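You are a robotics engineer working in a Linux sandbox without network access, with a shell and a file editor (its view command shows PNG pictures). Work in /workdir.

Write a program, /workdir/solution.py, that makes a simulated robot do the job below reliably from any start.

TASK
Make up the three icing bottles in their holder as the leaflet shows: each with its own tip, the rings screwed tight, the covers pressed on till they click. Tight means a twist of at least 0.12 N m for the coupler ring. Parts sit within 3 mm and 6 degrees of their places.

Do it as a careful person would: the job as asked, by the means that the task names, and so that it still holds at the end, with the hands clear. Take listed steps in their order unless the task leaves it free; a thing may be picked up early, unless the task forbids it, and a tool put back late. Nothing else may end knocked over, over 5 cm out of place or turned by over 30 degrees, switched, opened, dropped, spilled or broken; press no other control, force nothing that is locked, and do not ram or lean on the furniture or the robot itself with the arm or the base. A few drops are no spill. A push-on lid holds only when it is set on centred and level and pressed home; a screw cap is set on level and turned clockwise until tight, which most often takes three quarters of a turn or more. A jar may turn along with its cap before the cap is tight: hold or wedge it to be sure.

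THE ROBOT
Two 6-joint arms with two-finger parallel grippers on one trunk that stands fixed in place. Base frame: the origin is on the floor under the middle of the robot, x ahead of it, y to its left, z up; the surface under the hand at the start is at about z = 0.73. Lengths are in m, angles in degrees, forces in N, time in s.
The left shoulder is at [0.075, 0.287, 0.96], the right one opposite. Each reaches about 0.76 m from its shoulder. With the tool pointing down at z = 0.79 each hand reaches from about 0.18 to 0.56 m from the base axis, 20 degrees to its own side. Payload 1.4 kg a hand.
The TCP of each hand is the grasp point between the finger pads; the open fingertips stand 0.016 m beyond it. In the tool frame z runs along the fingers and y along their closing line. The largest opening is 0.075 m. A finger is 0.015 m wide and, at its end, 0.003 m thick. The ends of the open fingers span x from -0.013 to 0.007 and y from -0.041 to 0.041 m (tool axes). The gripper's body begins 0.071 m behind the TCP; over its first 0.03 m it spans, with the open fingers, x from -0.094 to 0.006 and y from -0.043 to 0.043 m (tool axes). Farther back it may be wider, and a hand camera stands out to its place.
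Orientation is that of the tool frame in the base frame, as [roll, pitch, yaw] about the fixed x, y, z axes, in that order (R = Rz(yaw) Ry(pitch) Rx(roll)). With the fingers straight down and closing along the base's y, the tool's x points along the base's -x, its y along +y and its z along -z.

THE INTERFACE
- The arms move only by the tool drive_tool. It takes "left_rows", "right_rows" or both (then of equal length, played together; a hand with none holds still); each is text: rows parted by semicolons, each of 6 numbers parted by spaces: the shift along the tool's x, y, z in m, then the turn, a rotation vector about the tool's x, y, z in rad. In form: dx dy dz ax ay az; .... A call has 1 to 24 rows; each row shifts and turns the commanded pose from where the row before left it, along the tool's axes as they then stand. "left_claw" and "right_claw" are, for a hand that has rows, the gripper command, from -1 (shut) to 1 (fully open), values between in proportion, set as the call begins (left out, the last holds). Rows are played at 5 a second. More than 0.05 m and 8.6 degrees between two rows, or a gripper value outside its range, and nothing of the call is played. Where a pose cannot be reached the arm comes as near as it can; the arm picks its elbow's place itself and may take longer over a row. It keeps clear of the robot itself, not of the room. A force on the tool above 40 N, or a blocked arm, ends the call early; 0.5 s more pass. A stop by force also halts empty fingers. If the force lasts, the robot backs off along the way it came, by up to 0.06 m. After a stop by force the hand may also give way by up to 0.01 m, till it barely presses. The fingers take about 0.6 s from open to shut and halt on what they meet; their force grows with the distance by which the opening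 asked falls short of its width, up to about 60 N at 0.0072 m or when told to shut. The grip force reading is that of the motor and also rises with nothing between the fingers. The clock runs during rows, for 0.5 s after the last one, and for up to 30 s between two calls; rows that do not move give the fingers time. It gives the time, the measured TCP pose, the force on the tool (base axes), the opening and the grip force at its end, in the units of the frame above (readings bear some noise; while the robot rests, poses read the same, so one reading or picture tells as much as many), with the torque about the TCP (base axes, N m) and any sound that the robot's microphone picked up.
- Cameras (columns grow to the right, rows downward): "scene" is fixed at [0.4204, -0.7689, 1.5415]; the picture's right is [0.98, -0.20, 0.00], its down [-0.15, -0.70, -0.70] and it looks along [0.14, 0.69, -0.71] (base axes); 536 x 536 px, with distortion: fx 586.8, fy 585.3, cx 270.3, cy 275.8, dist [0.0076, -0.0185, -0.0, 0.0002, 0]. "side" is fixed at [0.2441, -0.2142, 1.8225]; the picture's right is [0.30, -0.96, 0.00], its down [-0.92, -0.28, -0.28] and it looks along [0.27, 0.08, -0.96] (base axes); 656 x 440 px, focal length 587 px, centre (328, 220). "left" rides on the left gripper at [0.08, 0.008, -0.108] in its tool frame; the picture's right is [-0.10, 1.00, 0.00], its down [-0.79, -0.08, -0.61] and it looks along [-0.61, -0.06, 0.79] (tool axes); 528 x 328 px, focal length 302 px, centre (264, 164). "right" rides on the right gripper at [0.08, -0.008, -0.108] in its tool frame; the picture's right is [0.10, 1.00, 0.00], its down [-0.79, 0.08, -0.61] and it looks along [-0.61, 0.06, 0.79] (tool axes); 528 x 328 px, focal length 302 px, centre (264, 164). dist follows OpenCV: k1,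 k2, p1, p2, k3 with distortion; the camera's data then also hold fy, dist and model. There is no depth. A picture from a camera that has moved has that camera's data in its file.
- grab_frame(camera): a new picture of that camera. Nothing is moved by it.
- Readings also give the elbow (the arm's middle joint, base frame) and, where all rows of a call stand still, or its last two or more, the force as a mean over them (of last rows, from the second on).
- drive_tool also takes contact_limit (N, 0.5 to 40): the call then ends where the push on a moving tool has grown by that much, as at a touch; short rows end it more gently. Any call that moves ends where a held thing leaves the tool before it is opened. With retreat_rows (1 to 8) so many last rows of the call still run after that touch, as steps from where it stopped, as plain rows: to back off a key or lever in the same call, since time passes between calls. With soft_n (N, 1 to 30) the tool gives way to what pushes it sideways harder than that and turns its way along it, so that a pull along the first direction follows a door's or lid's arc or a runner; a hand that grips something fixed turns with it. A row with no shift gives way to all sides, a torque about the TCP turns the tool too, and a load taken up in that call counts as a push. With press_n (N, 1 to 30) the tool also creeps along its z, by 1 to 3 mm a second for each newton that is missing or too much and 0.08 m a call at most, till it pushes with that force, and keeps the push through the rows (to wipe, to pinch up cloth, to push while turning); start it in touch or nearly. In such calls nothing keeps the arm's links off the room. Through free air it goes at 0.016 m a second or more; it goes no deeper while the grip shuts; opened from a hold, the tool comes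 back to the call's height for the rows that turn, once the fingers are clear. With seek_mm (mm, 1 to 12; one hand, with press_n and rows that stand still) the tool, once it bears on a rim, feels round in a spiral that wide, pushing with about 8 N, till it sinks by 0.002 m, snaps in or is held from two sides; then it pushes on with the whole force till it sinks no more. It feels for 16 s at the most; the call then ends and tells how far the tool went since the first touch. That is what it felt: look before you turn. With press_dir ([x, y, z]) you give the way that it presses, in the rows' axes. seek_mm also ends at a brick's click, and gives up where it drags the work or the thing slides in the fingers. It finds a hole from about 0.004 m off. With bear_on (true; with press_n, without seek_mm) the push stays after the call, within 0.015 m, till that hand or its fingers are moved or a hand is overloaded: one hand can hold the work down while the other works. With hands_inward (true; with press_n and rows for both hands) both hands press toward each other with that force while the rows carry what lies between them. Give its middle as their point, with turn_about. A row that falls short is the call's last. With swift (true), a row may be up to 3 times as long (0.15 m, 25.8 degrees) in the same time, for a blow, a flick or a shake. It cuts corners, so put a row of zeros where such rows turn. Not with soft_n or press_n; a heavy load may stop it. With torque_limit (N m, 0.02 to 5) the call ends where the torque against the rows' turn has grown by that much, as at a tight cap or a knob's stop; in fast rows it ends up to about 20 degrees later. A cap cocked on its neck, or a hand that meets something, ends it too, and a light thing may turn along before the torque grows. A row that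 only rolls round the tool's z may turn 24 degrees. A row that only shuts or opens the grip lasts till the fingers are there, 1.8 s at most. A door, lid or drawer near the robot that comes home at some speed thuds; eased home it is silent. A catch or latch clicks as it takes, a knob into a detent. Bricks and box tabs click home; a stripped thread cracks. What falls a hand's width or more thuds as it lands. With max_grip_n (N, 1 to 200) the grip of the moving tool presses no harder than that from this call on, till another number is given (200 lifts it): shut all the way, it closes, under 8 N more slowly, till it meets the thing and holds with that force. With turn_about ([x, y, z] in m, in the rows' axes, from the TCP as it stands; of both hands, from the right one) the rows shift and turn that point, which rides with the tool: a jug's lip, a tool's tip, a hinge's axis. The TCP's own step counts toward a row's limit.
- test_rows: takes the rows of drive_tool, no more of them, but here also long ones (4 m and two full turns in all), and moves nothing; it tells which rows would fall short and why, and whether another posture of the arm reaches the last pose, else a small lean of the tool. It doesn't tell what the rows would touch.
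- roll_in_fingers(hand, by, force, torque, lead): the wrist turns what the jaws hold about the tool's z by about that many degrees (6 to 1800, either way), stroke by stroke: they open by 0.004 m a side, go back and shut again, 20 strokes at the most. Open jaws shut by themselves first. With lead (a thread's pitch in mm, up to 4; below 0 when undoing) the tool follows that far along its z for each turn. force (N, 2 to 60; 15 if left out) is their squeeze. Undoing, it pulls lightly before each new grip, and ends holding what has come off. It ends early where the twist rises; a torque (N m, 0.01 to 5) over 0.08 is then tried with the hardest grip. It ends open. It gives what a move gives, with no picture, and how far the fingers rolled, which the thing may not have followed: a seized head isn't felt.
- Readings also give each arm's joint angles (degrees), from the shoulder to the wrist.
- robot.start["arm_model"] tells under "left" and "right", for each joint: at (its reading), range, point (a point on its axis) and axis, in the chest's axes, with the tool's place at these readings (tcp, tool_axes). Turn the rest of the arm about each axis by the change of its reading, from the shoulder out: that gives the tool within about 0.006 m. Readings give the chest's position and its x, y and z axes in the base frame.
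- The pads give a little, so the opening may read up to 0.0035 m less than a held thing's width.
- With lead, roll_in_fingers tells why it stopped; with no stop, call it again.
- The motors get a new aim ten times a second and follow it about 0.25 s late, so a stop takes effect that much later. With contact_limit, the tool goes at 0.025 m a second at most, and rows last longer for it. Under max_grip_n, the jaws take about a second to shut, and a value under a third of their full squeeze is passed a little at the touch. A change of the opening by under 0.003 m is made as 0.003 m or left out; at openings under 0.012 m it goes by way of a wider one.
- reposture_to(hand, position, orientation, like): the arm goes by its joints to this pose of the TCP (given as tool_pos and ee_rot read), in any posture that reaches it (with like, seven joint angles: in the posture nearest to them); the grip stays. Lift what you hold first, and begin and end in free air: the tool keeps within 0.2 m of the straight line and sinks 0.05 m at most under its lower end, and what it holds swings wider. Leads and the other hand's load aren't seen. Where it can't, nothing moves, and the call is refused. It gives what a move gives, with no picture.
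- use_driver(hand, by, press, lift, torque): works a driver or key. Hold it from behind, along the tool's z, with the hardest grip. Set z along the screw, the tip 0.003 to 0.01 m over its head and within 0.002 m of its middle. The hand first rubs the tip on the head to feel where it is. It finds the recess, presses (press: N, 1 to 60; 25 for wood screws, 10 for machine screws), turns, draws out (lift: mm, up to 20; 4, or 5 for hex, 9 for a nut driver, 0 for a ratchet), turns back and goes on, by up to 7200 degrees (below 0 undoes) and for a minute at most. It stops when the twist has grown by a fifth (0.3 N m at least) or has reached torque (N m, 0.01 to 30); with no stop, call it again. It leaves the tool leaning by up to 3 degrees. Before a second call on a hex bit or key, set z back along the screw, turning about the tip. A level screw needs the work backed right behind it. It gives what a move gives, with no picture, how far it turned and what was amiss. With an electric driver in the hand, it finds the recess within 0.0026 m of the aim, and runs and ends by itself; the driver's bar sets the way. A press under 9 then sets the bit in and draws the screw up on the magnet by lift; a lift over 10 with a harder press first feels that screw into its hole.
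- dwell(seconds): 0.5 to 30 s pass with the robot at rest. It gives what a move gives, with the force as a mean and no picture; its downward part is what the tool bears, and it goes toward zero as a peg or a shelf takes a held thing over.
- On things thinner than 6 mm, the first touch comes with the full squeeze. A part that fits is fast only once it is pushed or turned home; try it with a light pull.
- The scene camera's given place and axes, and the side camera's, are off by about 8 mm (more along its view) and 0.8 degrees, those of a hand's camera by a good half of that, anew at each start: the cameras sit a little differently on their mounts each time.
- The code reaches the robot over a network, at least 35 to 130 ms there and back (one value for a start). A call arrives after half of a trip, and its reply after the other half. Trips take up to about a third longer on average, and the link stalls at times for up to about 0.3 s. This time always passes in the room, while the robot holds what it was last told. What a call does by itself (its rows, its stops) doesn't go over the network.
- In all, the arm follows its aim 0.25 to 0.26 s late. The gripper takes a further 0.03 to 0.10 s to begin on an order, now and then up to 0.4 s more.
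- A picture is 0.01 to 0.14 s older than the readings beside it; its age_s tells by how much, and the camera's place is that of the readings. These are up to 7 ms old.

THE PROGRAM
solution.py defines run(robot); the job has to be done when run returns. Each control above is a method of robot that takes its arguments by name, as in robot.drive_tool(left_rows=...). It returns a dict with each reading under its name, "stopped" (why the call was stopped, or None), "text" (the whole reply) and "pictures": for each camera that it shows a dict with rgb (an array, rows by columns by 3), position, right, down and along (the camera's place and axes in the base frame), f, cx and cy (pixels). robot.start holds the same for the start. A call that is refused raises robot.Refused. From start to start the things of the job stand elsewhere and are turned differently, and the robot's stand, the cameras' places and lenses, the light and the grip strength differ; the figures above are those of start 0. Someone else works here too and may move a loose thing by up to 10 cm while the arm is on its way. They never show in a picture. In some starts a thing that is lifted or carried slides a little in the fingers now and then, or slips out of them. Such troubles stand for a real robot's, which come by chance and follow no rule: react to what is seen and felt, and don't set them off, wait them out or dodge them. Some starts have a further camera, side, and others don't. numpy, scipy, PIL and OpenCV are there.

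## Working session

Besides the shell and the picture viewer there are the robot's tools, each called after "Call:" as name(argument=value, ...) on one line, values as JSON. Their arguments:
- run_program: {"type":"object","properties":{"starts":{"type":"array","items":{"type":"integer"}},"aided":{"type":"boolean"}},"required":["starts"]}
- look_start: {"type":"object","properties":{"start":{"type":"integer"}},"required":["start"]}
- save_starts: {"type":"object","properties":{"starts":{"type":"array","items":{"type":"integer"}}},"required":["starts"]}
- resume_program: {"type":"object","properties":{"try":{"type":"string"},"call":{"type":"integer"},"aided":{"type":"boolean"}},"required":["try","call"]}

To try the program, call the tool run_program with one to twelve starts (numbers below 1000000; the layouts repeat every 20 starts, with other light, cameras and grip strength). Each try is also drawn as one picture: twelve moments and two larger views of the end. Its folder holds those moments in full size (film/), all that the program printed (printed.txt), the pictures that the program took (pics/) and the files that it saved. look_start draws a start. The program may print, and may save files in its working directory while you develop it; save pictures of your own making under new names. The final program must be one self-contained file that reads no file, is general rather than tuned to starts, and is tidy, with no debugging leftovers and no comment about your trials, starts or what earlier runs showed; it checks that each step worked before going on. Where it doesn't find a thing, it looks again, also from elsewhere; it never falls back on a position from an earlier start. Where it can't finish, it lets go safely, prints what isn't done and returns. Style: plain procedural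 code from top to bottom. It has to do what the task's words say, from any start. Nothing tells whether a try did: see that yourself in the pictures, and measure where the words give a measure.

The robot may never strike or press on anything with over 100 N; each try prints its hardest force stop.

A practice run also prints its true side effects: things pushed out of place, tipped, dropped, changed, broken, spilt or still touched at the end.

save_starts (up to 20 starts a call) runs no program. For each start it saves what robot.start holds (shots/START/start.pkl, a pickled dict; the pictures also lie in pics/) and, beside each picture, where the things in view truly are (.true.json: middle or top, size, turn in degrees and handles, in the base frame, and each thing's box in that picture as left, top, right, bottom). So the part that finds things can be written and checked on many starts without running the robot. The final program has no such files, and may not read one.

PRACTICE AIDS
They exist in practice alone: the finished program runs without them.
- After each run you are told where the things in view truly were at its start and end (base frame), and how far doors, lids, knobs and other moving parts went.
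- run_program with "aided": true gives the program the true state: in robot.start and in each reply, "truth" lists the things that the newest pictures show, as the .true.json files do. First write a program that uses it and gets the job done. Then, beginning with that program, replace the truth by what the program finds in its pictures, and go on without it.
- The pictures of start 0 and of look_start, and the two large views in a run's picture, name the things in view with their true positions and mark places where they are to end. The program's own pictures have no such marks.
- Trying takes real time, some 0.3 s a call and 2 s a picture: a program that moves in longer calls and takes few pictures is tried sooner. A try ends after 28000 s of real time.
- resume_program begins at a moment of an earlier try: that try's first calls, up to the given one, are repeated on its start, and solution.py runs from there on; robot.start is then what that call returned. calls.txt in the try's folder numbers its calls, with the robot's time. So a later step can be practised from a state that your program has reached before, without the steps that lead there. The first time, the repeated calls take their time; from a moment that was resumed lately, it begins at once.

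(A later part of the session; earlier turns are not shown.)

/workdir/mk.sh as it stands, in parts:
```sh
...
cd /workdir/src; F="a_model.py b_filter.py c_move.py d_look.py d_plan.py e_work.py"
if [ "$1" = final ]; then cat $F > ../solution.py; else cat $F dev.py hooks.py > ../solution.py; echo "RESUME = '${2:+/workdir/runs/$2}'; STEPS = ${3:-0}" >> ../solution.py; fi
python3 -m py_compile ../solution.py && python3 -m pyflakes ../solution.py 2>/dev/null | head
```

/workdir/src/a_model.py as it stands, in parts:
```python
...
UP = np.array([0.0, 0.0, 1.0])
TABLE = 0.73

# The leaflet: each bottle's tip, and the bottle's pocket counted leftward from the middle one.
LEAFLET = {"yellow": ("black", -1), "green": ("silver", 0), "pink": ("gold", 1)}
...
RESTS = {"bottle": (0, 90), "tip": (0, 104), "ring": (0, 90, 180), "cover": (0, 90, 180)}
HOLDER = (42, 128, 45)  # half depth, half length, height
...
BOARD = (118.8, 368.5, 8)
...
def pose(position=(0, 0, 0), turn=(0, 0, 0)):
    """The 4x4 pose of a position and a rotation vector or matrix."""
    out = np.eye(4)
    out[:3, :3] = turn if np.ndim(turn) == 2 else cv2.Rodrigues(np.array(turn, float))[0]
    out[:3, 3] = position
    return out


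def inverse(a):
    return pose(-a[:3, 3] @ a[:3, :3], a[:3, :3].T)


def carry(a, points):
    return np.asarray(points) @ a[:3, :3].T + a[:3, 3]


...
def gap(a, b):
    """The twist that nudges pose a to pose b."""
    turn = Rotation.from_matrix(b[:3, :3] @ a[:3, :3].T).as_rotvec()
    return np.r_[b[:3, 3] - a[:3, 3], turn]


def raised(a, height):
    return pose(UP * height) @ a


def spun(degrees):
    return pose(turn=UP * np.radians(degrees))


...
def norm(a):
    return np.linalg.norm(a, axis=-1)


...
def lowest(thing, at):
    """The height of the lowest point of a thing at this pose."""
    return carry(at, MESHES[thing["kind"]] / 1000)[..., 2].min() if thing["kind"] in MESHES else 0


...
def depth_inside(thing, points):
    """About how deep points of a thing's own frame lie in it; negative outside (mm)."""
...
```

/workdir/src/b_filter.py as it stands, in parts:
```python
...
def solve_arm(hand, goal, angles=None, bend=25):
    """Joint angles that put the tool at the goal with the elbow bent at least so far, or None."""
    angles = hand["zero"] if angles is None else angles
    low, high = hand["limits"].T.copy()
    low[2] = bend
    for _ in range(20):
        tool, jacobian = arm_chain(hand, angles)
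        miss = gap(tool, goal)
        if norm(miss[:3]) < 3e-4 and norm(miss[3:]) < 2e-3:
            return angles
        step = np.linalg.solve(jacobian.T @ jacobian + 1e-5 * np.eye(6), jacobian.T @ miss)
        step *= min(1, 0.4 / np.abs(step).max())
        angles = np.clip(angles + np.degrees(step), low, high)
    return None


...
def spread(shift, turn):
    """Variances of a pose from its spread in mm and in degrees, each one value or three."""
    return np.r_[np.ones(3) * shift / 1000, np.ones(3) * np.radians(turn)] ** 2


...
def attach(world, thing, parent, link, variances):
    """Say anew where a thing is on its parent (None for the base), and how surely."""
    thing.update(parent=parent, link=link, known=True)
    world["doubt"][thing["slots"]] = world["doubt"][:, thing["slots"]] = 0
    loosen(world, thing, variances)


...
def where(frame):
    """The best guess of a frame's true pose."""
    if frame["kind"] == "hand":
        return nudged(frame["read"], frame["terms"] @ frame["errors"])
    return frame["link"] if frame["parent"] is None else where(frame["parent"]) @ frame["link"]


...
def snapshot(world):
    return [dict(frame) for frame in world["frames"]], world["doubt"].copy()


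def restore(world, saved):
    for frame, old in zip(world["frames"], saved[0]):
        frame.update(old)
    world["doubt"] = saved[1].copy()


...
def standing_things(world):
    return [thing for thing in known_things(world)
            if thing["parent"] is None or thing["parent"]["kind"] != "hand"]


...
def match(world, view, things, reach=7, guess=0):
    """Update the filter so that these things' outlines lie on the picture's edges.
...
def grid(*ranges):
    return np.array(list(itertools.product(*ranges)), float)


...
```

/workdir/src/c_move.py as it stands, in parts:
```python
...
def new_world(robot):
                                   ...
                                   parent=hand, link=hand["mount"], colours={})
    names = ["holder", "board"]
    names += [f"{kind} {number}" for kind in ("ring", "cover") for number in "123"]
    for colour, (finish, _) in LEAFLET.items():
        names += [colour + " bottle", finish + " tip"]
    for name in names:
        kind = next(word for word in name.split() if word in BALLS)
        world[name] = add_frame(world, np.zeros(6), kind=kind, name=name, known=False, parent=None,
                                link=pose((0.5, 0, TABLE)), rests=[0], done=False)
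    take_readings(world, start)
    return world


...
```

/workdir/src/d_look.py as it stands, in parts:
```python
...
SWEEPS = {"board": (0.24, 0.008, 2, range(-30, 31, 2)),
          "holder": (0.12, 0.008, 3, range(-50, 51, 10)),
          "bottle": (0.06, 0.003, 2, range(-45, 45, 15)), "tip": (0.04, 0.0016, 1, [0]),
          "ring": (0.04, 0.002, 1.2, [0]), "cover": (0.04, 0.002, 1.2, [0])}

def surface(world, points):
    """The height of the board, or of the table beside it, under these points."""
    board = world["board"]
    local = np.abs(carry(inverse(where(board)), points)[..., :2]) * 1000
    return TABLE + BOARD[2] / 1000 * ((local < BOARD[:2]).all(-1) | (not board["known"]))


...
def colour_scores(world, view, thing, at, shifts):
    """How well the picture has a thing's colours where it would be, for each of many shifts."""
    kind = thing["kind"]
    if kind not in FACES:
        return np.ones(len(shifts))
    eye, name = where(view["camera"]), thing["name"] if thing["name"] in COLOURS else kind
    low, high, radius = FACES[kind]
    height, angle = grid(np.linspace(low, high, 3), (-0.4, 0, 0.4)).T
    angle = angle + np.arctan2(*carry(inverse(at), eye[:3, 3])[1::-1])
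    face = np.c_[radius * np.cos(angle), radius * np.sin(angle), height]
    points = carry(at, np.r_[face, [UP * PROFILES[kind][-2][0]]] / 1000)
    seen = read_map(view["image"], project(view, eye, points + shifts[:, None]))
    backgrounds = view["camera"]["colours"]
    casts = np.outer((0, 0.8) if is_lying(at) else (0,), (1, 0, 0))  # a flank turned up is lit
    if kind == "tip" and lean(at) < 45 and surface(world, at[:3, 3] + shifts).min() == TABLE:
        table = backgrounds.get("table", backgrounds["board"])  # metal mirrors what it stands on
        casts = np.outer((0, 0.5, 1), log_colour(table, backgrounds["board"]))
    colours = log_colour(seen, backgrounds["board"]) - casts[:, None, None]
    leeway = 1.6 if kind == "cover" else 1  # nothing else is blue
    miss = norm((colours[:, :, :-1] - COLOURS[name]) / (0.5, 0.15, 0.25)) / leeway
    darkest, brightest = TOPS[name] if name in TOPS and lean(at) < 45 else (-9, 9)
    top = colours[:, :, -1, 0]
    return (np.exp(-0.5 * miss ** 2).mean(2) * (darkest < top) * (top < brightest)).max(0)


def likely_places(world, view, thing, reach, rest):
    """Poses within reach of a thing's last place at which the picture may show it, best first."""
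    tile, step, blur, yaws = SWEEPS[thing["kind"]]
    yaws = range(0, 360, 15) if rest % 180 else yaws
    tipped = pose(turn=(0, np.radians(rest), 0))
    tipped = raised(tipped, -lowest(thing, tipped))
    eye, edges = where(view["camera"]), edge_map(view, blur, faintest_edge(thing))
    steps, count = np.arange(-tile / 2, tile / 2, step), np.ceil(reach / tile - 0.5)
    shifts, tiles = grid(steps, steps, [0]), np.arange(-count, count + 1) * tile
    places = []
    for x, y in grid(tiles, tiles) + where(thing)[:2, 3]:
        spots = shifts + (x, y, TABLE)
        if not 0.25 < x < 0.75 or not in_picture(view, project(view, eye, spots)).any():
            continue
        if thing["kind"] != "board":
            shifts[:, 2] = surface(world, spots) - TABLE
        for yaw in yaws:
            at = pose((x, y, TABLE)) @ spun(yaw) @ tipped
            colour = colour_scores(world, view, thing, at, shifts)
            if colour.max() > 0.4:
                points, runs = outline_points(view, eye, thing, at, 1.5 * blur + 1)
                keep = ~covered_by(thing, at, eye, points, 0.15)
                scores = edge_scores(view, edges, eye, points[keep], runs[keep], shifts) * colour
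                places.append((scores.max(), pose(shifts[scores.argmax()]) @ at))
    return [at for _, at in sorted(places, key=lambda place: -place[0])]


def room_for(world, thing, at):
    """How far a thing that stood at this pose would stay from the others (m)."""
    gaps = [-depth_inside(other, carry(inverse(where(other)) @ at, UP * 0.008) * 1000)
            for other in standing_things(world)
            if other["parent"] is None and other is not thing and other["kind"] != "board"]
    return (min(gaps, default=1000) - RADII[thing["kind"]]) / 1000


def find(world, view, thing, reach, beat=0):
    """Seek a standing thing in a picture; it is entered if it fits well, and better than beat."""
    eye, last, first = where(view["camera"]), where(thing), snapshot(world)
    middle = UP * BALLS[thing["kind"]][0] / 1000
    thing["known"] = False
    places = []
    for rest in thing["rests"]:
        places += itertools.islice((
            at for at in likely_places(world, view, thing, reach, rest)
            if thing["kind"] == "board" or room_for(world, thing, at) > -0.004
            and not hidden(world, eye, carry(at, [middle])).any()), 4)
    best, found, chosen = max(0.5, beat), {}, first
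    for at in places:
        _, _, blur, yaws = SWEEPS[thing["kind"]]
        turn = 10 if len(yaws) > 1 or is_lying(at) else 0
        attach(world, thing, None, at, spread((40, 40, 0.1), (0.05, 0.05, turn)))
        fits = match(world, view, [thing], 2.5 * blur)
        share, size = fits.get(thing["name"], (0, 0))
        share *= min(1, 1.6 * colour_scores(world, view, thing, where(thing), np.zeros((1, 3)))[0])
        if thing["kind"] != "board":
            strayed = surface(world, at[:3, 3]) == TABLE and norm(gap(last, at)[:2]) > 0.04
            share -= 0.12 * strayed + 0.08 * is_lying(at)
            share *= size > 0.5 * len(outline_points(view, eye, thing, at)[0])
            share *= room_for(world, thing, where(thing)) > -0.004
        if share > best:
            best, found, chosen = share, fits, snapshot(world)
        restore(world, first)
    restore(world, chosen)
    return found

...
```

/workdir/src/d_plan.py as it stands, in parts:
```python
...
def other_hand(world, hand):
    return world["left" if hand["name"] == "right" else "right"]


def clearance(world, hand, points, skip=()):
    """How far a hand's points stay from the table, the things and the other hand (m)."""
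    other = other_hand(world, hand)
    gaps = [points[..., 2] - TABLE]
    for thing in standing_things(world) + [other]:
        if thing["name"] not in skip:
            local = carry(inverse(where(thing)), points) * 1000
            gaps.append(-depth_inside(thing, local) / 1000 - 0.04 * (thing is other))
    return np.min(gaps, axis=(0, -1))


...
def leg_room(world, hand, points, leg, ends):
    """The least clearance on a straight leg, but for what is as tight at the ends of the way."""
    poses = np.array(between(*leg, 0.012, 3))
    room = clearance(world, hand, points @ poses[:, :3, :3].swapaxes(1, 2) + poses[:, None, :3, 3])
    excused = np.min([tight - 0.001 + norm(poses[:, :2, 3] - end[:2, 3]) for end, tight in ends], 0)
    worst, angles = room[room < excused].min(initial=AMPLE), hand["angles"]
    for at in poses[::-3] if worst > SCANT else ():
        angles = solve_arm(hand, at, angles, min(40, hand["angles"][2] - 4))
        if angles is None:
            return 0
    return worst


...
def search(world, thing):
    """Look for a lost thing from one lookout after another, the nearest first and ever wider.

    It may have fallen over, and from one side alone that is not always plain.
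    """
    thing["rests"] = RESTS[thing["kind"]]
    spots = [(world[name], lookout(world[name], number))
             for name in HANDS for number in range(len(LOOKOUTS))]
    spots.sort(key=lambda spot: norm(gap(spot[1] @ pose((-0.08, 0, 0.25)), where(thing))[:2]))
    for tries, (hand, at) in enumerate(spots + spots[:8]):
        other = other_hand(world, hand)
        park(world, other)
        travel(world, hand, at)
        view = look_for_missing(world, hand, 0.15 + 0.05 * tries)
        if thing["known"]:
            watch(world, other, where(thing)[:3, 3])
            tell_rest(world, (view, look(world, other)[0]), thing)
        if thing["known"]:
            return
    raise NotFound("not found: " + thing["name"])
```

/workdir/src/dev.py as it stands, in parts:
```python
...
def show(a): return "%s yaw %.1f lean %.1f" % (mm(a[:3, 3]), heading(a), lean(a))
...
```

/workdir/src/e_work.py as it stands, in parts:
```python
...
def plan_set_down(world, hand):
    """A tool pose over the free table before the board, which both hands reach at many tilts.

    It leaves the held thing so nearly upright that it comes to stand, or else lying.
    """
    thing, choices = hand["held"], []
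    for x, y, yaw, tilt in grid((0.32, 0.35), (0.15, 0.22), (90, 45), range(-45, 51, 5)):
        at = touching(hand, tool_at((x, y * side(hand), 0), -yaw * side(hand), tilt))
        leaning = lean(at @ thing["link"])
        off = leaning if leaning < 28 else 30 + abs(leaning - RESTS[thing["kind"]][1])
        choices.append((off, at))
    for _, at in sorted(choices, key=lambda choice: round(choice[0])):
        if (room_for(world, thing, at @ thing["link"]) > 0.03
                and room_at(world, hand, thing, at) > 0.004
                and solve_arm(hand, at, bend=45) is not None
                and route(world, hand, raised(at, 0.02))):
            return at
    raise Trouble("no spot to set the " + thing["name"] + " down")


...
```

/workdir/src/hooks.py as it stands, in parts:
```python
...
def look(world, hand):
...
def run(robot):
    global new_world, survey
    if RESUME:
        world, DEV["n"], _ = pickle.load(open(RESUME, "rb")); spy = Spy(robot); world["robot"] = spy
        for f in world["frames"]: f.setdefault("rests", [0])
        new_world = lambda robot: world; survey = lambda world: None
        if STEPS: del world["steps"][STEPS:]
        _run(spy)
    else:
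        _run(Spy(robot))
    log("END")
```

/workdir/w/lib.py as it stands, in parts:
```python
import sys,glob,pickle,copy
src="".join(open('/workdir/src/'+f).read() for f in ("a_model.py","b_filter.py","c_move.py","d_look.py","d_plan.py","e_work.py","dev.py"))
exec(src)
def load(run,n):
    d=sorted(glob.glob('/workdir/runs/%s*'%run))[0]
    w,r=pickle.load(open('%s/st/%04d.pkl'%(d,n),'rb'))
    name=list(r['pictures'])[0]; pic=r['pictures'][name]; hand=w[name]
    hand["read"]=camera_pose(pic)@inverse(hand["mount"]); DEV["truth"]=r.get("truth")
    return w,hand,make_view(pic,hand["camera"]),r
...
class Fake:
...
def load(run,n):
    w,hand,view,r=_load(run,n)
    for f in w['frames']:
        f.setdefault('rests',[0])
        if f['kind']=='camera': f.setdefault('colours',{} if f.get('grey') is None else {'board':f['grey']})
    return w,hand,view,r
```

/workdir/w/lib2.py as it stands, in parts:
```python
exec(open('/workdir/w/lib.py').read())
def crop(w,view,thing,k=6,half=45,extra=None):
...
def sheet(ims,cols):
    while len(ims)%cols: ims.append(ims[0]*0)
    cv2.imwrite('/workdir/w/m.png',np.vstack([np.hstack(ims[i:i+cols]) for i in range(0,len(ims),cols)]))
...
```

View /workdir/w/m.png

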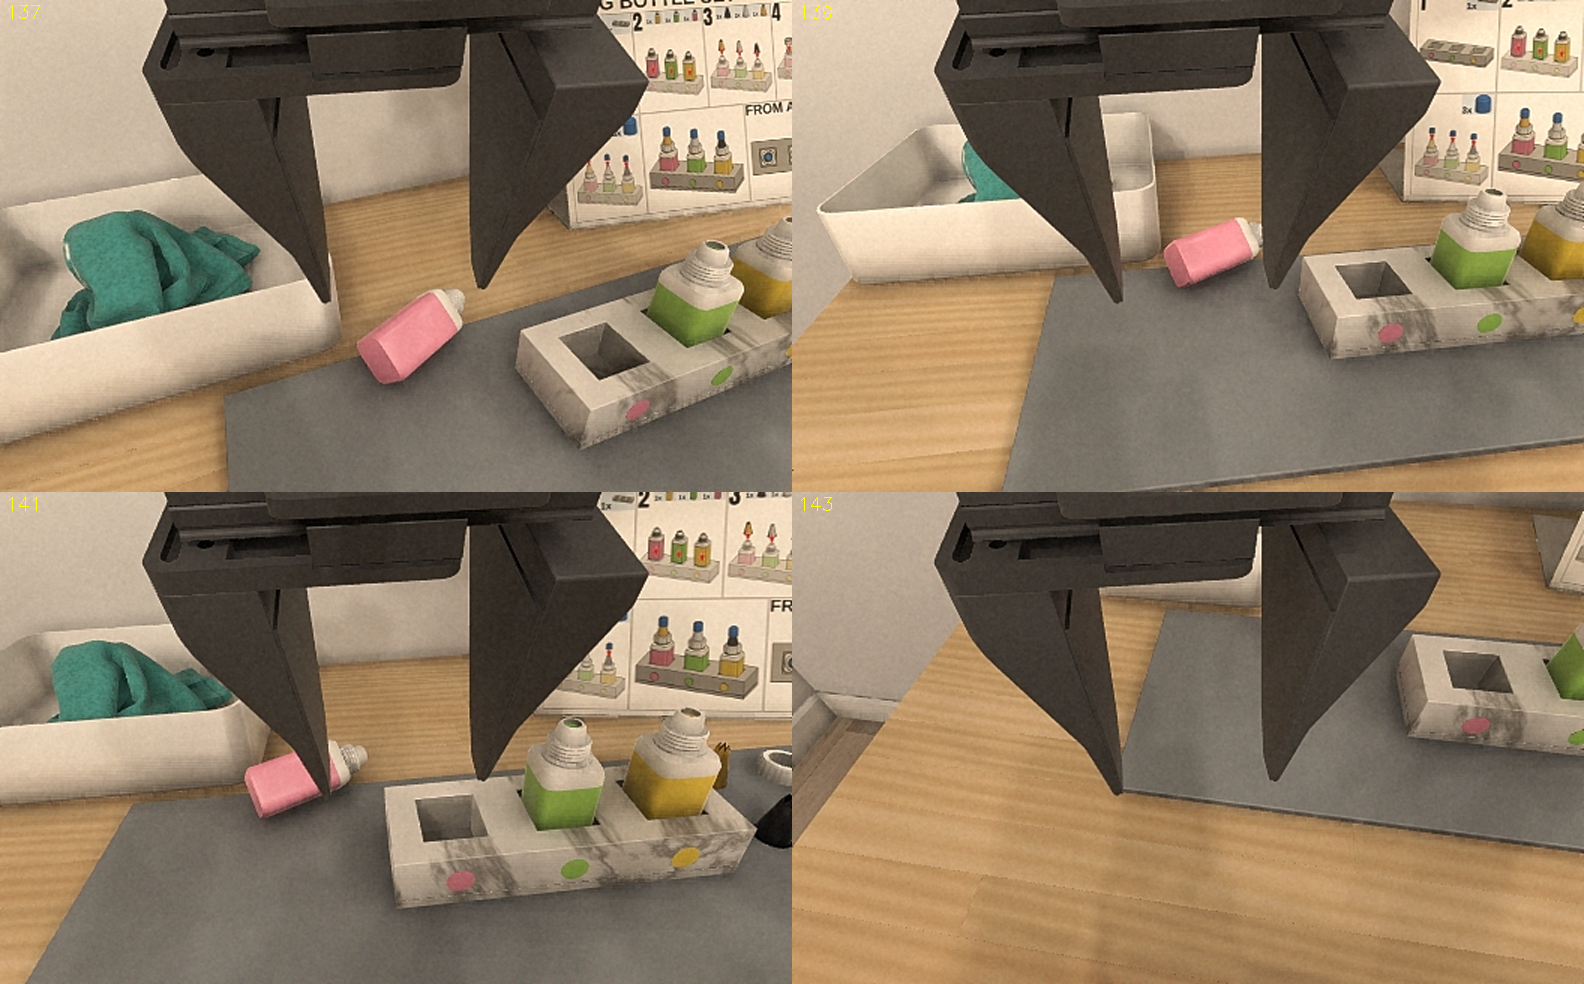

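```bash
cd /workdir && cat > w/t72.py <<'EOF'
exec(open('/workdir/w/lib2.py').read())
ims=[]
for n in (137,139,141,145,147):
    w,hand,view,r=load('049_start417',n)
    w['robot']=Fake(); w['robot'].reply=r
    view=look(w,hand)[0]
    t=w['pink bottle']; t['rests']=(0,90)
    if n==137: print([x for x in r['truth'] if 'pink' in x['name']])
    ps=likely_places(w,view,t,0.2,90)
    print(n,[show(p) for p in ps[:3]])
    first=snapshot(w)
    for at in ps[:2]:
        for sp in ((0.05,0.05,10),(6,6,10)):
            attach(w,t,None,at,spread((40,40,0.1 if sp[0]<1 else 3),sp))
            f=match(w,view,[t],5); print('  ',f,colour_scores(w,view,t,where(t),np.zeros((1,3))),show(where(t)), where(t)[2,:3].round(2)*100)
            if at is ps[0]: ims.append(crop(w,view,t,3,60))
            restore(w,first)
    print(find(w,view,t,0.2))
sheet(ims,5)
EOF
python3 w/t72.py
```

```text
[{'name': 'pink icing bottle', 'centre': [0.628, 0.228, 0.765], 'size': [0.044, 0.044, 0.111], 'yaw': -153.0, 'tilt': 90, 'foot_top_z': [0.734, 0.796]}]
137 ['[604.  271.1 759.8] yaw -60.0 lean 90.0', '[613.  277.1 759.8] yaw -75.0 lean 90.0', '[610.  277.1 759.8] yaw -75.0 lean 90.0']
   {'pink bottle': (np.float64(0.422174194463121), 118)} [0.6] [610.9 273.1 759.8] yaw -63.9 lean 90.0 [-100.    0.   -0.]
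   {'pink bottle': (np.float64(0.35155027819396767), 116)} [0.6] [603.3 271.3 759.3] yaw -60.8 lean 89.5 [-100.    1.    1.]
   {'pink bottle': (np.float64(0.38139438823922683), 122)} [0.6] [614.  278.3 759.8] yaw -75.5 lean 90.0 [-100.    0.    0.]
   {'pink bottle': (np.float64(0.3778152136875668), 120)} [0.5] [614.5 278.4 759.3] yaw -75.9 lean 89.5 [-100.    1.    1.]
{}
139 ['[601.  271.1 759.8] yaw -45.0 lean 90.0', '[619.  274.1 759.8] yaw -60.0 lean 90.0', '[610.  274.1 759.8] yaw -60.0 lean 90.0']
   {'pink bottle': (np.float64(0.37254130543723285), 97)} [0.5] [602.1 271.7 759.8] yaw -48.1 lean 90.0 [-100.   -0.   -0.]
   {'pink bottle': (np.float64(0.3781968684314381), 98)} [0.5] [602.1 271.2 760. ] yaw -47.6 lean 90.3 [-100.   -2.   -1.]
   {'pink bottle': (np.float64(0.4736594590697852), 94)} [0.5] [619.1 275.2 759.8] yaw -63.4 lean 90.0 [-100.   -0.    0.]
   {'pink bottle': (np.float64(0.4871655110382447), 94)} [0.5] [617.5 278.4 759.8] yaw -67.2 lean 86.8 [-100.   -2.    6.]
{}
141 ['[562.  223.1 759.8] yaw 30.0 lean 90.0', '[649.  223.1 751.8] yaw 120.0 lean 90.0', '[592.  295.1 759.8] yaw -60.0 lean 90.0']
   {'pink bottle': (np.float64(0.31681889370697297), 105)} [0.5] [557.3 228.2 759.8] yaw 27.4 lean 90.0 [-100.   -0.    0.]
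   {'pink bottle': (np.float64(0.32363020519901176), 101)} [0.5] [561.5 228.8 760.3] yaw 28.2 lean 92.8 [-100.   -1.   -5.]
   {'pink bottle': (np.float64(0.33698235381491237), 93)} [0.5] [654.3 224.3 751.8] yaw 117.3 lean 90.0 [-100.   -0.   -0.]
   {'pink bottle': (np.float64(0.34062156672162963), 90)} [0.5] [656.3 224.4 750.8] yaw 118.0 lean 93.9 [-100.    6.   -7.]
{}
145 ['[655.  220.1 751.8] yaw 180.0 lean 90.0', '[631.  196.1 759.8] yaw 90.0 lean 90.0', '[658.  211.1 751.8] yaw 165.0 lean 90.0']
   {'pink bottle': (np.float64(0.6901707585734502), 25)} [0.6] [653.6 219.  751.8] yaw 178.6 lean 90.0 [-100.   -0.    0.]
   {'pink bottle': (np.float64(0.7028090010462392), 25)} [0.6] [653.5 219.1 751.8] yaw 178.4 lean 89.5 [-100.   -2.    1.]
   {'pink bottle': (np.float64(0.6169004269817164), 32)} [0.5] [631.5 196.6 759.8] yaw 89.6 lean 90.0 [-100.    0.   -0.]
   {'pink bottle': (np.float64(0.6208386399433024), 31)} [0.5] [631.7 196.3 759.6] yaw 89.6 lean 90.4 [-100.    1.   -1.]
{}
147 ['[607.  274.1 759.8] yaw -60.0 lean 90.0', '[613.  277.1 759.8] yaw -60.0 lean 90.0', '[604.  268.1 759.8] yaw -45.0 lean 90.0']
   {'pink bottle': (np.float64(0.5585537574205305), 113)} [0.5] [605.  274.9 759.8] yaw -61.9 lean 90.0 [-100.    0.    0.]
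   {'pink bottle': (np.float64(0.5683513183768661), 115)} [0.5] [603.4 275.4 760.3] yaw -64.0 lean 88.6 [-100.    3.    2.]
   {'pink bottle': (np.float64(0.5535473357048842), 113)} [0.5] [605.1 275.  759.8] yaw -61.9 lean 90.0 [-100.    0.    0.]
   {'pink bottle': (np.float64(0.5343453981772767), 115)} [0.5] [603.6 275.2 760.3] yaw -62.8 lean 88.7 [-100.    0.    2.]
{}
```

View /workdir/w/m.png

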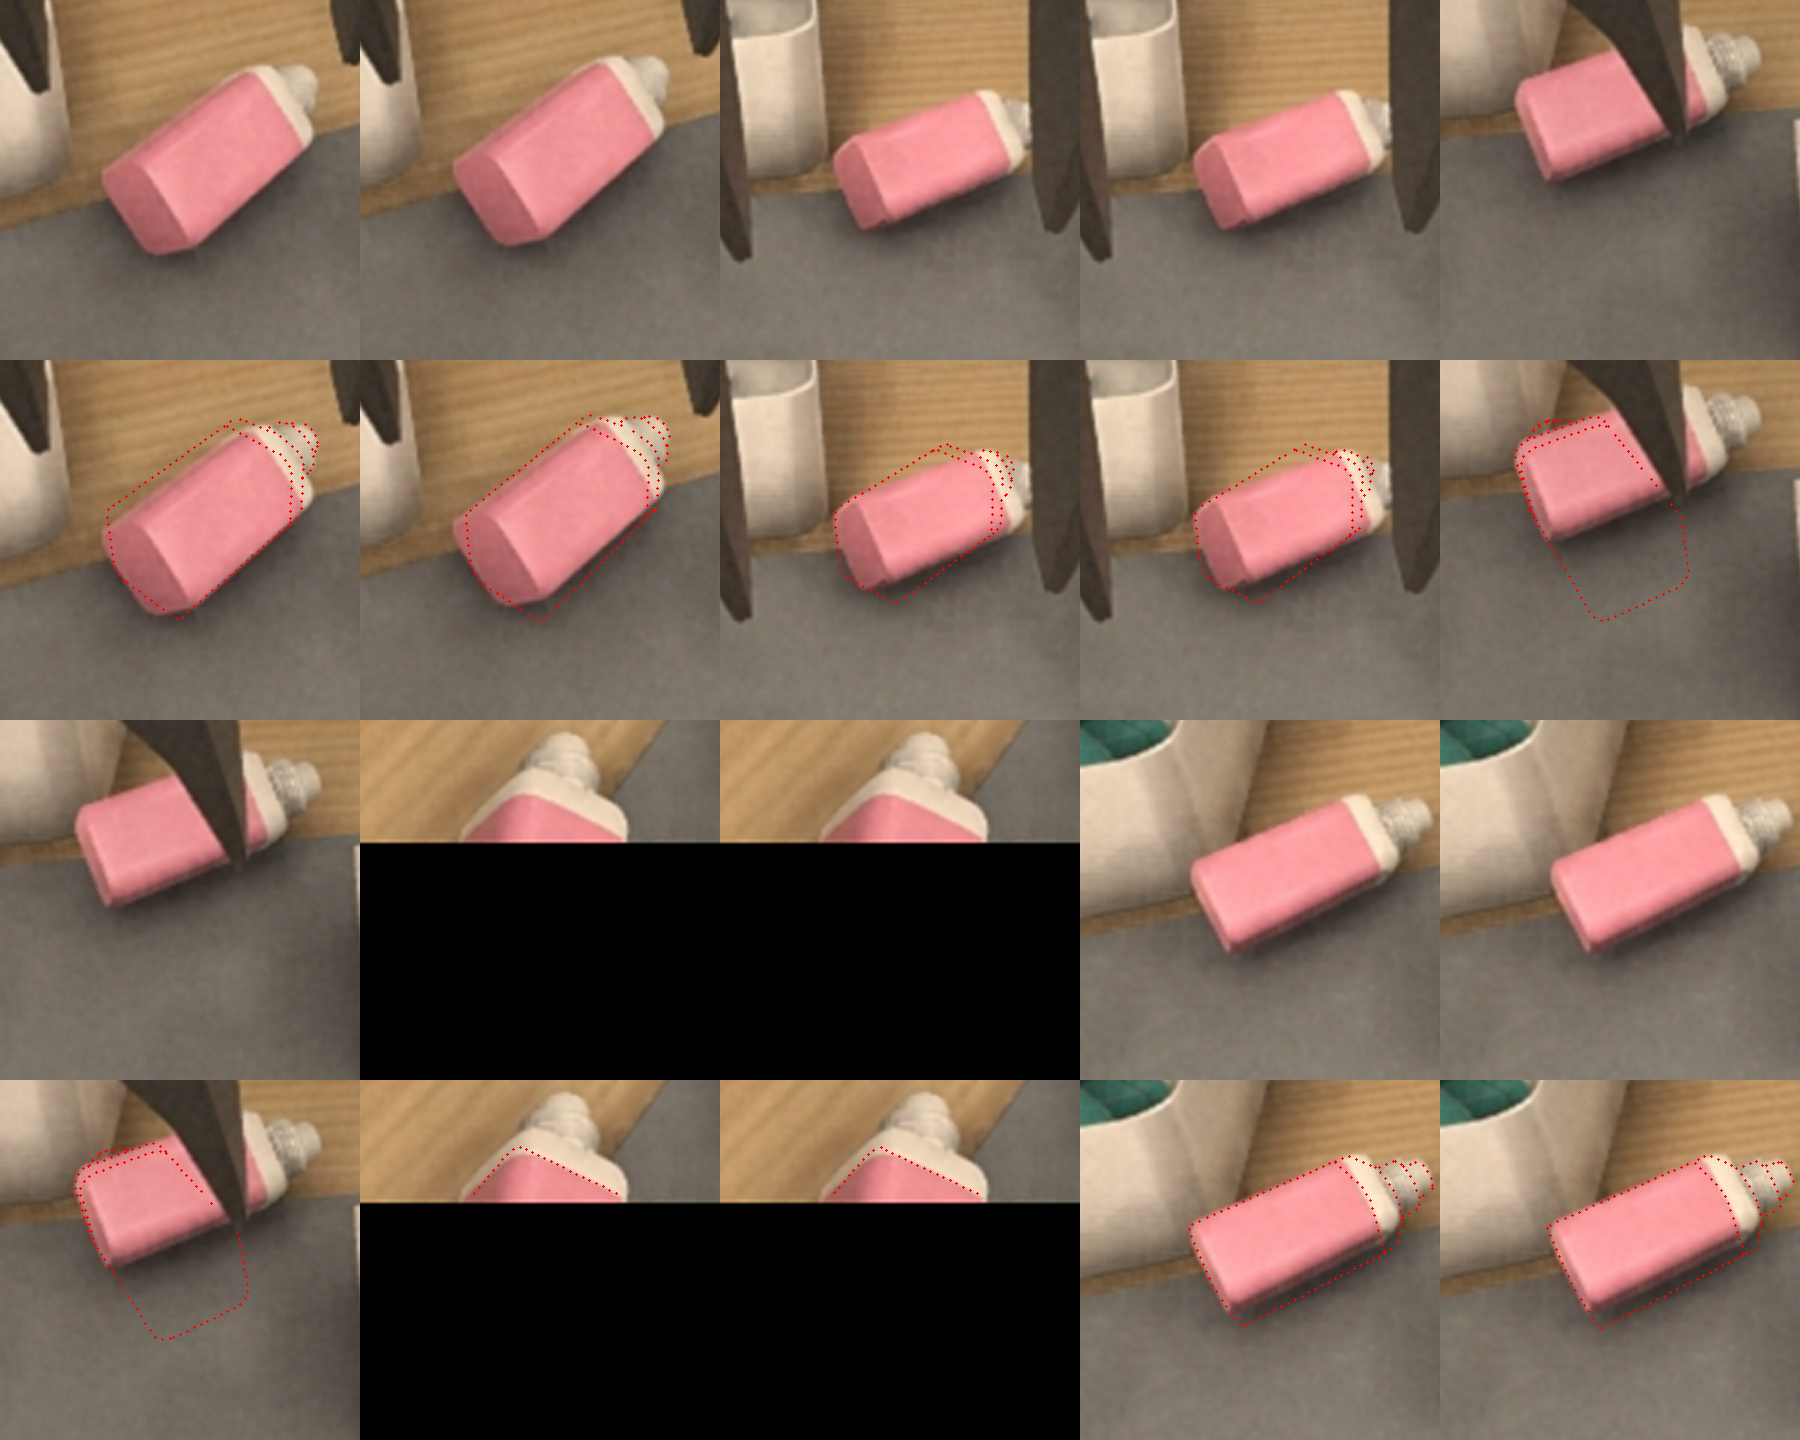

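```bash
cd /workdir && python3 - <<'EOF'
import glob,re
for f in sorted(glob.glob('runs/*/log.txt')):
    L=open(f).read().split('\n')
    for i,l in enumerate(L):
        if 'slipped out' in l:
            prev=L[max(0,i-8):i]
            if any('FAULT drop' in p for p in prev): continue
            looks=[p for p in L[:i] if '] look ' in p]
            lk=looks[-1].split()[:5] if looks else ''
            nxt=[p for p in L[i:i+60] if '] search' in p][:1]
            print(f.split('/')[1], l[:50], '| last look', lk, '|', re.sub(' +',' ',nxt[0])[10:110] if nxt else '')
EOF
```

```text
049_start419 [86 162s] TROUBLE the green bottle slipped out | last look ['[85', '159s]', 'look', 'take', 'left'] | search (4) gb est [547.1 233. 793.4] lean 0.0 true-est [-0.1 -1. -0.4] yaw -96.0 tilt 0
049_start422 [141 237s] TROUBLE the pink bottle slipped out | last look ['[140', '232s]', 'look', 'take', 'left'] |  search (4) pb est [597.5 270.9 793.5] lean 0.0 true-est [ 0.5 -0.9 -0.5] yaw -126.0 tilt 0
049_start422 [590 914s] TROUBLE the ring 1 slipped out | last look ['[589', '909s]', 'look', 'take', 'left'] |  search (5) r1 est [ 416.3 -175.8 746.1] lean 180.0 true-est [ 0.7 0.8 -0.1] yaw -124.0 tilt 180
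049_start503 [188 311s] TROUBLE the black tip slipped out | last look ['[187', '307s]', 'look', 'take', 'right'] |  search (4) bt est [ 528.7 -119.6 746.7] lean 104.0 true-est [0.3 0.6 0.3] yaw 21.0 tilt 103
049_start503 [932 1712s] TROUBLE the cover 2 slipped out | last look ['[931', '1706s]', 'look', 'take', 'right'] | ] search (4) c2 est [ 537.4 -106.2 747.7] lean 0.0 true-est [-0.4 -0.8 0.3] yaw -126.0 tilt 0
```

```bash
cd /workdir && cp -r src old/src_050pre && python3 - <<'EOF'
import re
def sub(f,a,b):
    s=open('src/'+f).read(); assert s.count(a)==1,(f,a,s.count(a)); open('src/'+f,'w').write(s.replace(a,b))
sub('a_model.py','''    """Joint angles that put the tool at the goal with the elbow bent at least so far, or None."""
    angles = hand["zero"] if angles is None else angles
    low, high = hand["limits"].T.copy()
    low[2] = bend
''','''    """Joint angles that put the tool at the goal with the elbow bent at least so far, or None.

    Going on from given angles, a joint may stay about as far out as it is now.
    """
    low, high = hand["limits"].T.copy()
    low[2] = bend
    if angles is None:
        angles = hand["zero"]
    else:
        low, high = np.minimum(low, hand["angles"] - 4), np.maximum(high, hand["angles"] + 4)
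''')
sub('d_plan.py','''solve_arm(hand, at, angles, min(40, hand["angles"][2] - 4))''','''solve_arm(hand, at, angles, 40)''')
sub('d_plan.py','''    """How far a hand's points stay from the table, the things and the other hand (m)."""
    other = other_hand(world, hand)
    gaps = [points[..., 2] - TABLE]
''','''    """How far a hand's points stay from the table, the trunk, the things and the other hand (m)."""
    other = other_hand(world, hand)
    gaps = [points[..., 2] - TABLE, points[..., 0] - TRUNK]
''')
sub('a_model.py','''TABLE = 0.73
''','''TABLE = 0.73
TRUNK = 0.15  # no part of a hand comes nearer to the robot than this x
''')
sub('e_work.py','''                and solve_arm(hand, at, bend=45) is not None
                and route''','''                and solve_arm(hand, at @ pose((0, 0, -0.045)), bend=45) is not None
                and route''')
sub('d_look.py','''def surface(world, points):
    """The height of the board, or of the table beside it, under these points."""
    board = world["board"]
    local = np.abs(carry(inverse(where(board)), points)[..., :2]) * 1000
    return TABLE + BOARD[2] / 1000 * ((local < BOARD[:2]).all(-1) | (not board["known"]))
''','''def surface(world, thing, points):
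    """The height of the table or board under these points; a lost thing may be on the holder."""
    height = TABLE
    for name, size, counts in (("board", BOARD, thing["kind"] != "board"),
                               ("holder", HOLDER, thing["lost"])):
        local = np.abs(carry(inverse(where(world[name])), points)[..., :2]) * 1000
        over = (local < size[:2]).all(-1) | (not world[name]["known"])
        height = height + size[2] / 1000 * (over & counts)
    return height


def rests(thing):
    return RESTS[thing["kind"]] if thing["lost"] else (0,)


def resting_poses(thing, rest):
    """How a thing may be turned when it rests at this lean; a bottle also lies on an edge."""
    yaws = range(0, 360, 15) if rest % 180 else SWEEPS[thing["kind"]][3]
    rolls = (0, 45) if rest and thing["kind"] == "bottle" else (0,)
    turned = [spun(yaw) @ pose(turn=(0, np.radians(rest), 0)) @ spun(roll)
              for yaw, roll in grid(yaws, rolls)]
    return [raised(at, -lowest(thing, at)) for at in turned]
''')
sub('d_look.py','''surface(world, at[:3, 3] + shifts).min() == TABLE:''','''surface(world, thing, at[:3, 3] + shifts).min() == TABLE:''')
sub('d_look.py','''    tile, step, blur, yaws = SWEEPS[thing["kind"]]
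    yaws = range(0, 360, 15) if rest % 180 else yaws
    tipped = pose(turn=(0, np.radians(rest), 0))
    tipped = raised(tipped, -lowest(thing, tipped))
''','''    tile, step, blur, _ = SWEEPS[thing["kind"]]
''')
sub('d_look.py','''    places = []
    for x, y in grid(tiles, tiles)''','''    ways, places = resting_poses(thing, rest), []
    for x, y in grid(tiles, tiles)''')
sub('d_look.py','''        if thing["kind"] != "board":
            shifts[:, 2] = surface(world, spots) - TABLE
        for yaw in yaws:
            at = pose((x, y, TABLE)) @ spun(yaw) @ tipped
''','''        shifts[:, 2] = surface(world, thing, spots) - TABLE
        for at in pose((x, y, TABLE)) @ ways:
''')
sub('d_look.py','''    """How far a thing that stood at this pose would stay from the others (m)."""
    gaps = [-depth_inside(other, carry(inverse(where(other)) @ at, UP * 0.008) * 1000)
            for other in standing_things(world)
            if other["parent"] is None and other is not thing and other["kind"] != "board"]
    return''','''    """How far a thing that stood at this pose would stay from the others at its level (m)."""
    on_holder = at[2, 3] > TABLE + HOLDER[2] / 1000
    gaps = [-depth_inside(other, carry(inverse(where(other)) @ at, UP * 0.008) * 1000)
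            for other in standing_things(world)
            if other["parent"] is (world["holder"] if on_holder else None)
            and other is not thing and other["kind"] != "board"]
    return''')
sub('d_look.py','''    for rest in thing["rests"]:
        places +=''','''    for rest in rests(thing):
        places +=''')
sub('d_look.py','''for rest in thing["rests"]
''','''for rest in rests(thing)
''')
sub('d_look.py','''            strayed = surface(world, at[:3, 3]) == TABLE and norm(gap(last, at)[:2]) > 0.04
''','''            off_board = surface(world, thing, at[:3, 3]) != TABLE + BOARD[2] / 1000
            strayed = off_board and norm(gap(last, at)[:2]) > 0.04
''')
sub('d_plan.py','''    thing["rests"] = RESTS[thing["kind"]]
''','''    thing["lost"] = True
''')
sub('c_move.py','''rests=[0], done=False''','''lost=False, done=False''')
sub('hooks.py','''f.setdefault("rests", [0])''','''f.setdefault("lost", len(f.get("rests", [0])) > 1)''')
s=open('w/lib.py').read().replace("f.setdefault('rests',[0])","f.setdefault('lost',len(f.get('rests',[0]))>1)"); open('w/lib.py','w').write(s)
EOF
grep -n "rests\|surface(" src/[a-e]_*.py
sed -i "s/t\['rests'\]=(0,90)/t['lost']=True/" w/t72.py; python3 w/t72.py
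```

```text
src/c_move.py:39:                                link=pose((0.5, 0, TABLE)), rests=[0], done=False)
src/c_move.py:119:    """A free arm rests near its command: mend the note of it where a stop has put that off."""
src/d_look.py:21:def surface(world, points):
src/d_look.py:58:    if kind == "tip" and lean(at) < 45 and surface(world, at[:3, 3] + shifts).min() == TABLE:
src/d_look.py:84:            shifts[:, 2] = surface(world, spots) - TABLE
src/d_look.py:110:    for rest in thing["rests"]:
src/d_look.py:124:            strayed = surface(world, at[:3, 3]) == TABLE and norm(gap(last, at)[:2]) > 0.04
src/d_look.py:136:    """Choose how a found thing rests, by the length of outline that these pictures bear out.
src/d_look.py:142:    places = [at for view in views for rest in thing["rests"]
src/d_plan.py:178:    thing["rests"] = RESTS[thing["kind"]]
src/e_work.py:12:# far above it the thing may be let go (mm). A ring that stays higher rests on the tip's flange.
[{'name': 'pink icing bottle', 'centre': [0.628, 0.228, 0.765], 'size': [0.044, 0.044, 0.111], 'yaw': -153.0, 'tilt': 90, 'foot_top_z': [0.734, 0.796]}]
137 ['[604.  271.1 759.8] yaw -60.0 lean 90.0', '[613.  277.1 759.8] yaw -75.0 lean 90.0', '[610.  277.1 759.8] yaw -75.0 lean 90.0']
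   {'pink bottle': (np.float64(0.422174194463121), 118)} [0.6] [610.9 273.1 759.8] yaw -63.9 lean 90.0 [-100.    0.   -0.]
   {'pink bottle': (np.float64(0.35155027819396767), 116)} [0.6] [603.3 271.3 759.3] yaw -60.8 lean 89.5 [-100.    1.    1.]
   {'pink bottle': (np.float64(0.38139438823922683), 122)} [0.6] [614.  278.3 759.8] yaw -75.5 lean 90.0 [-100.    0.    0.]
   {'pink bottle': (np.float64(0.3778152136875668), 120)} [0.5] [614.5 278.4 759.3] yaw -75.9 lean 89.5 [-100.    1.    1.]
{}
139 ['[601.  271.1 759.8] yaw -45.0 lean 90.0', '[619.  274.1 759.8] yaw -60.0 lean 90.0', '[610.  274.1 759.8] yaw -60.0 lean 90.0']
   {'pink bottle': (np.float64(0.37254130543723285), 97)} [0.5] [602.1 271.7 759.8] yaw -48.1 lean 90.0 [-100.   -0.   -0.]
   {'pink bottle': (np.float64(0.3781968684314381), 98)} [0.5] [602.1 271.2 760. ] yaw -47.6 lean 90.3 [-100.   -2.   -1.]
   {'pink bottle': (np.float64(0.4736594590697852), 94)} [0.5] [619.1 275.2 759.8] yaw -63.4 lean 90.0 [-100.   -0.    0.]
   {'pink bottle': (np.float64(0.4871655110382447), 94)} [0.5] [617.5 278.4 759.8] yaw -67.2 lean 86.8 [-100.   -2.    6.]
{}
141 ['[562.  223.1 759.8] yaw 30.0 lean 90.0', '[649.  223.1 751.8] yaw 120.0 lean 90.0', '[592.  295.1 759.8] yaw -60.0 lean 90.0']
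   {'pink bottle': (np.float64(0.31681889370697297), 105)} [0.5] [557.3 228.2 759.8] yaw 27.4 lean 90.0 [-100.   -0.    0.]
   {'pink bottle': (np.float64(0.32363020519901176), 101)} [0.5] [561.5 228.8 760.3] yaw 28.2 lean 92.8 [-100.   -1.   -5.]
   {'pink bottle': (np.float64(0.33698235381491237), 93)} [0.5] [654.3 224.3 751.8] yaw 117.3 lean 90.0 [-100.   -0.   -0.]
   {'pink bottle': (np.float64(0.34062156672162963), 90)} [0.5] [656.3 224.4 750.8] yaw 118.0 lean 93.9 [-100.    6.   -7.]
{}
145 ['[655.  220.1 751.8] yaw 180.0 lean 90.0', '[631.  196.1 759.8] yaw 90.0 lean 90.0', '[658.  211.1 751.8] yaw 165.0 lean 90.0']
   {'pink bottle': (np.float64(0.6901707585734502), 25)} [0.6] [653.6 219.  751.8] yaw 178.6 lean 90.0 [-100.   -0.    0.]
   {'pink bottle': (np.float64(0.7028090010462392), 25)} [0.6] [653.5 219.1 751.8] yaw 178.4 lean 89.5 [-100.   -2.    1.]
   {'pink bottle': (np.float64(0.6169004269817164), 32)} [0.5] [631.5 196.6 759.8] yaw 89.6 lean 90.0 [-100.    0.   -0.]
   {'pink bottle': (np.float64(0.6208386399433024), 31)} [0.5] [631.7 196.3 759.6] yaw 89.6 lean 90.4 [-100.    1.   -1.]
{}
147 ['[607.  274.1 759.8] yaw -60.0 lean 90.0', '[613.  277.1 759.8] yaw -60.0 lean 90.0', '[604.  268.1 759.8] yaw -45.0 lean 90.0']
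   {'pink bottle': (np.float64(0.5585537574205305), 113)} [0.5] [605.  274.9 759.8] yaw -61.9 lean 90.0 [-100.    0.    0.]
   {'pink bottle': (np.float64(0.5683513183768661), 115)} [0.5] [603.4 275.4 760.3] yaw -64.0 lean 88.6 [-100.    3.    2.]
   {'pink bottle': (np.float64(0.5535473357048842), 113)} [0.5] [605.1 275.  759.8] yaw -61.9 lean 90.0 [-100.    0.    0.]
   {'pink bottle': (np.float64(0.5343453981772767), 115)} [0.5] [603.6 275.2 760.3] yaw -62.8 lean 88.7 [-100.    0.    2.]
{}Traceback (most recent call last):
  File "<stdin>", line 4, in <module>
  File "<stdin>", line 3, in sub
AssertionError: ('a_model.py', '    """Joint angles that put the tool at the goal with the elbow bent at least so far, or None."""\n    angles = hand["zero"] if angles is None else angles\n    low, high = hand["limits"].T.copy()\n    low[2] = bend\n', 0)
```

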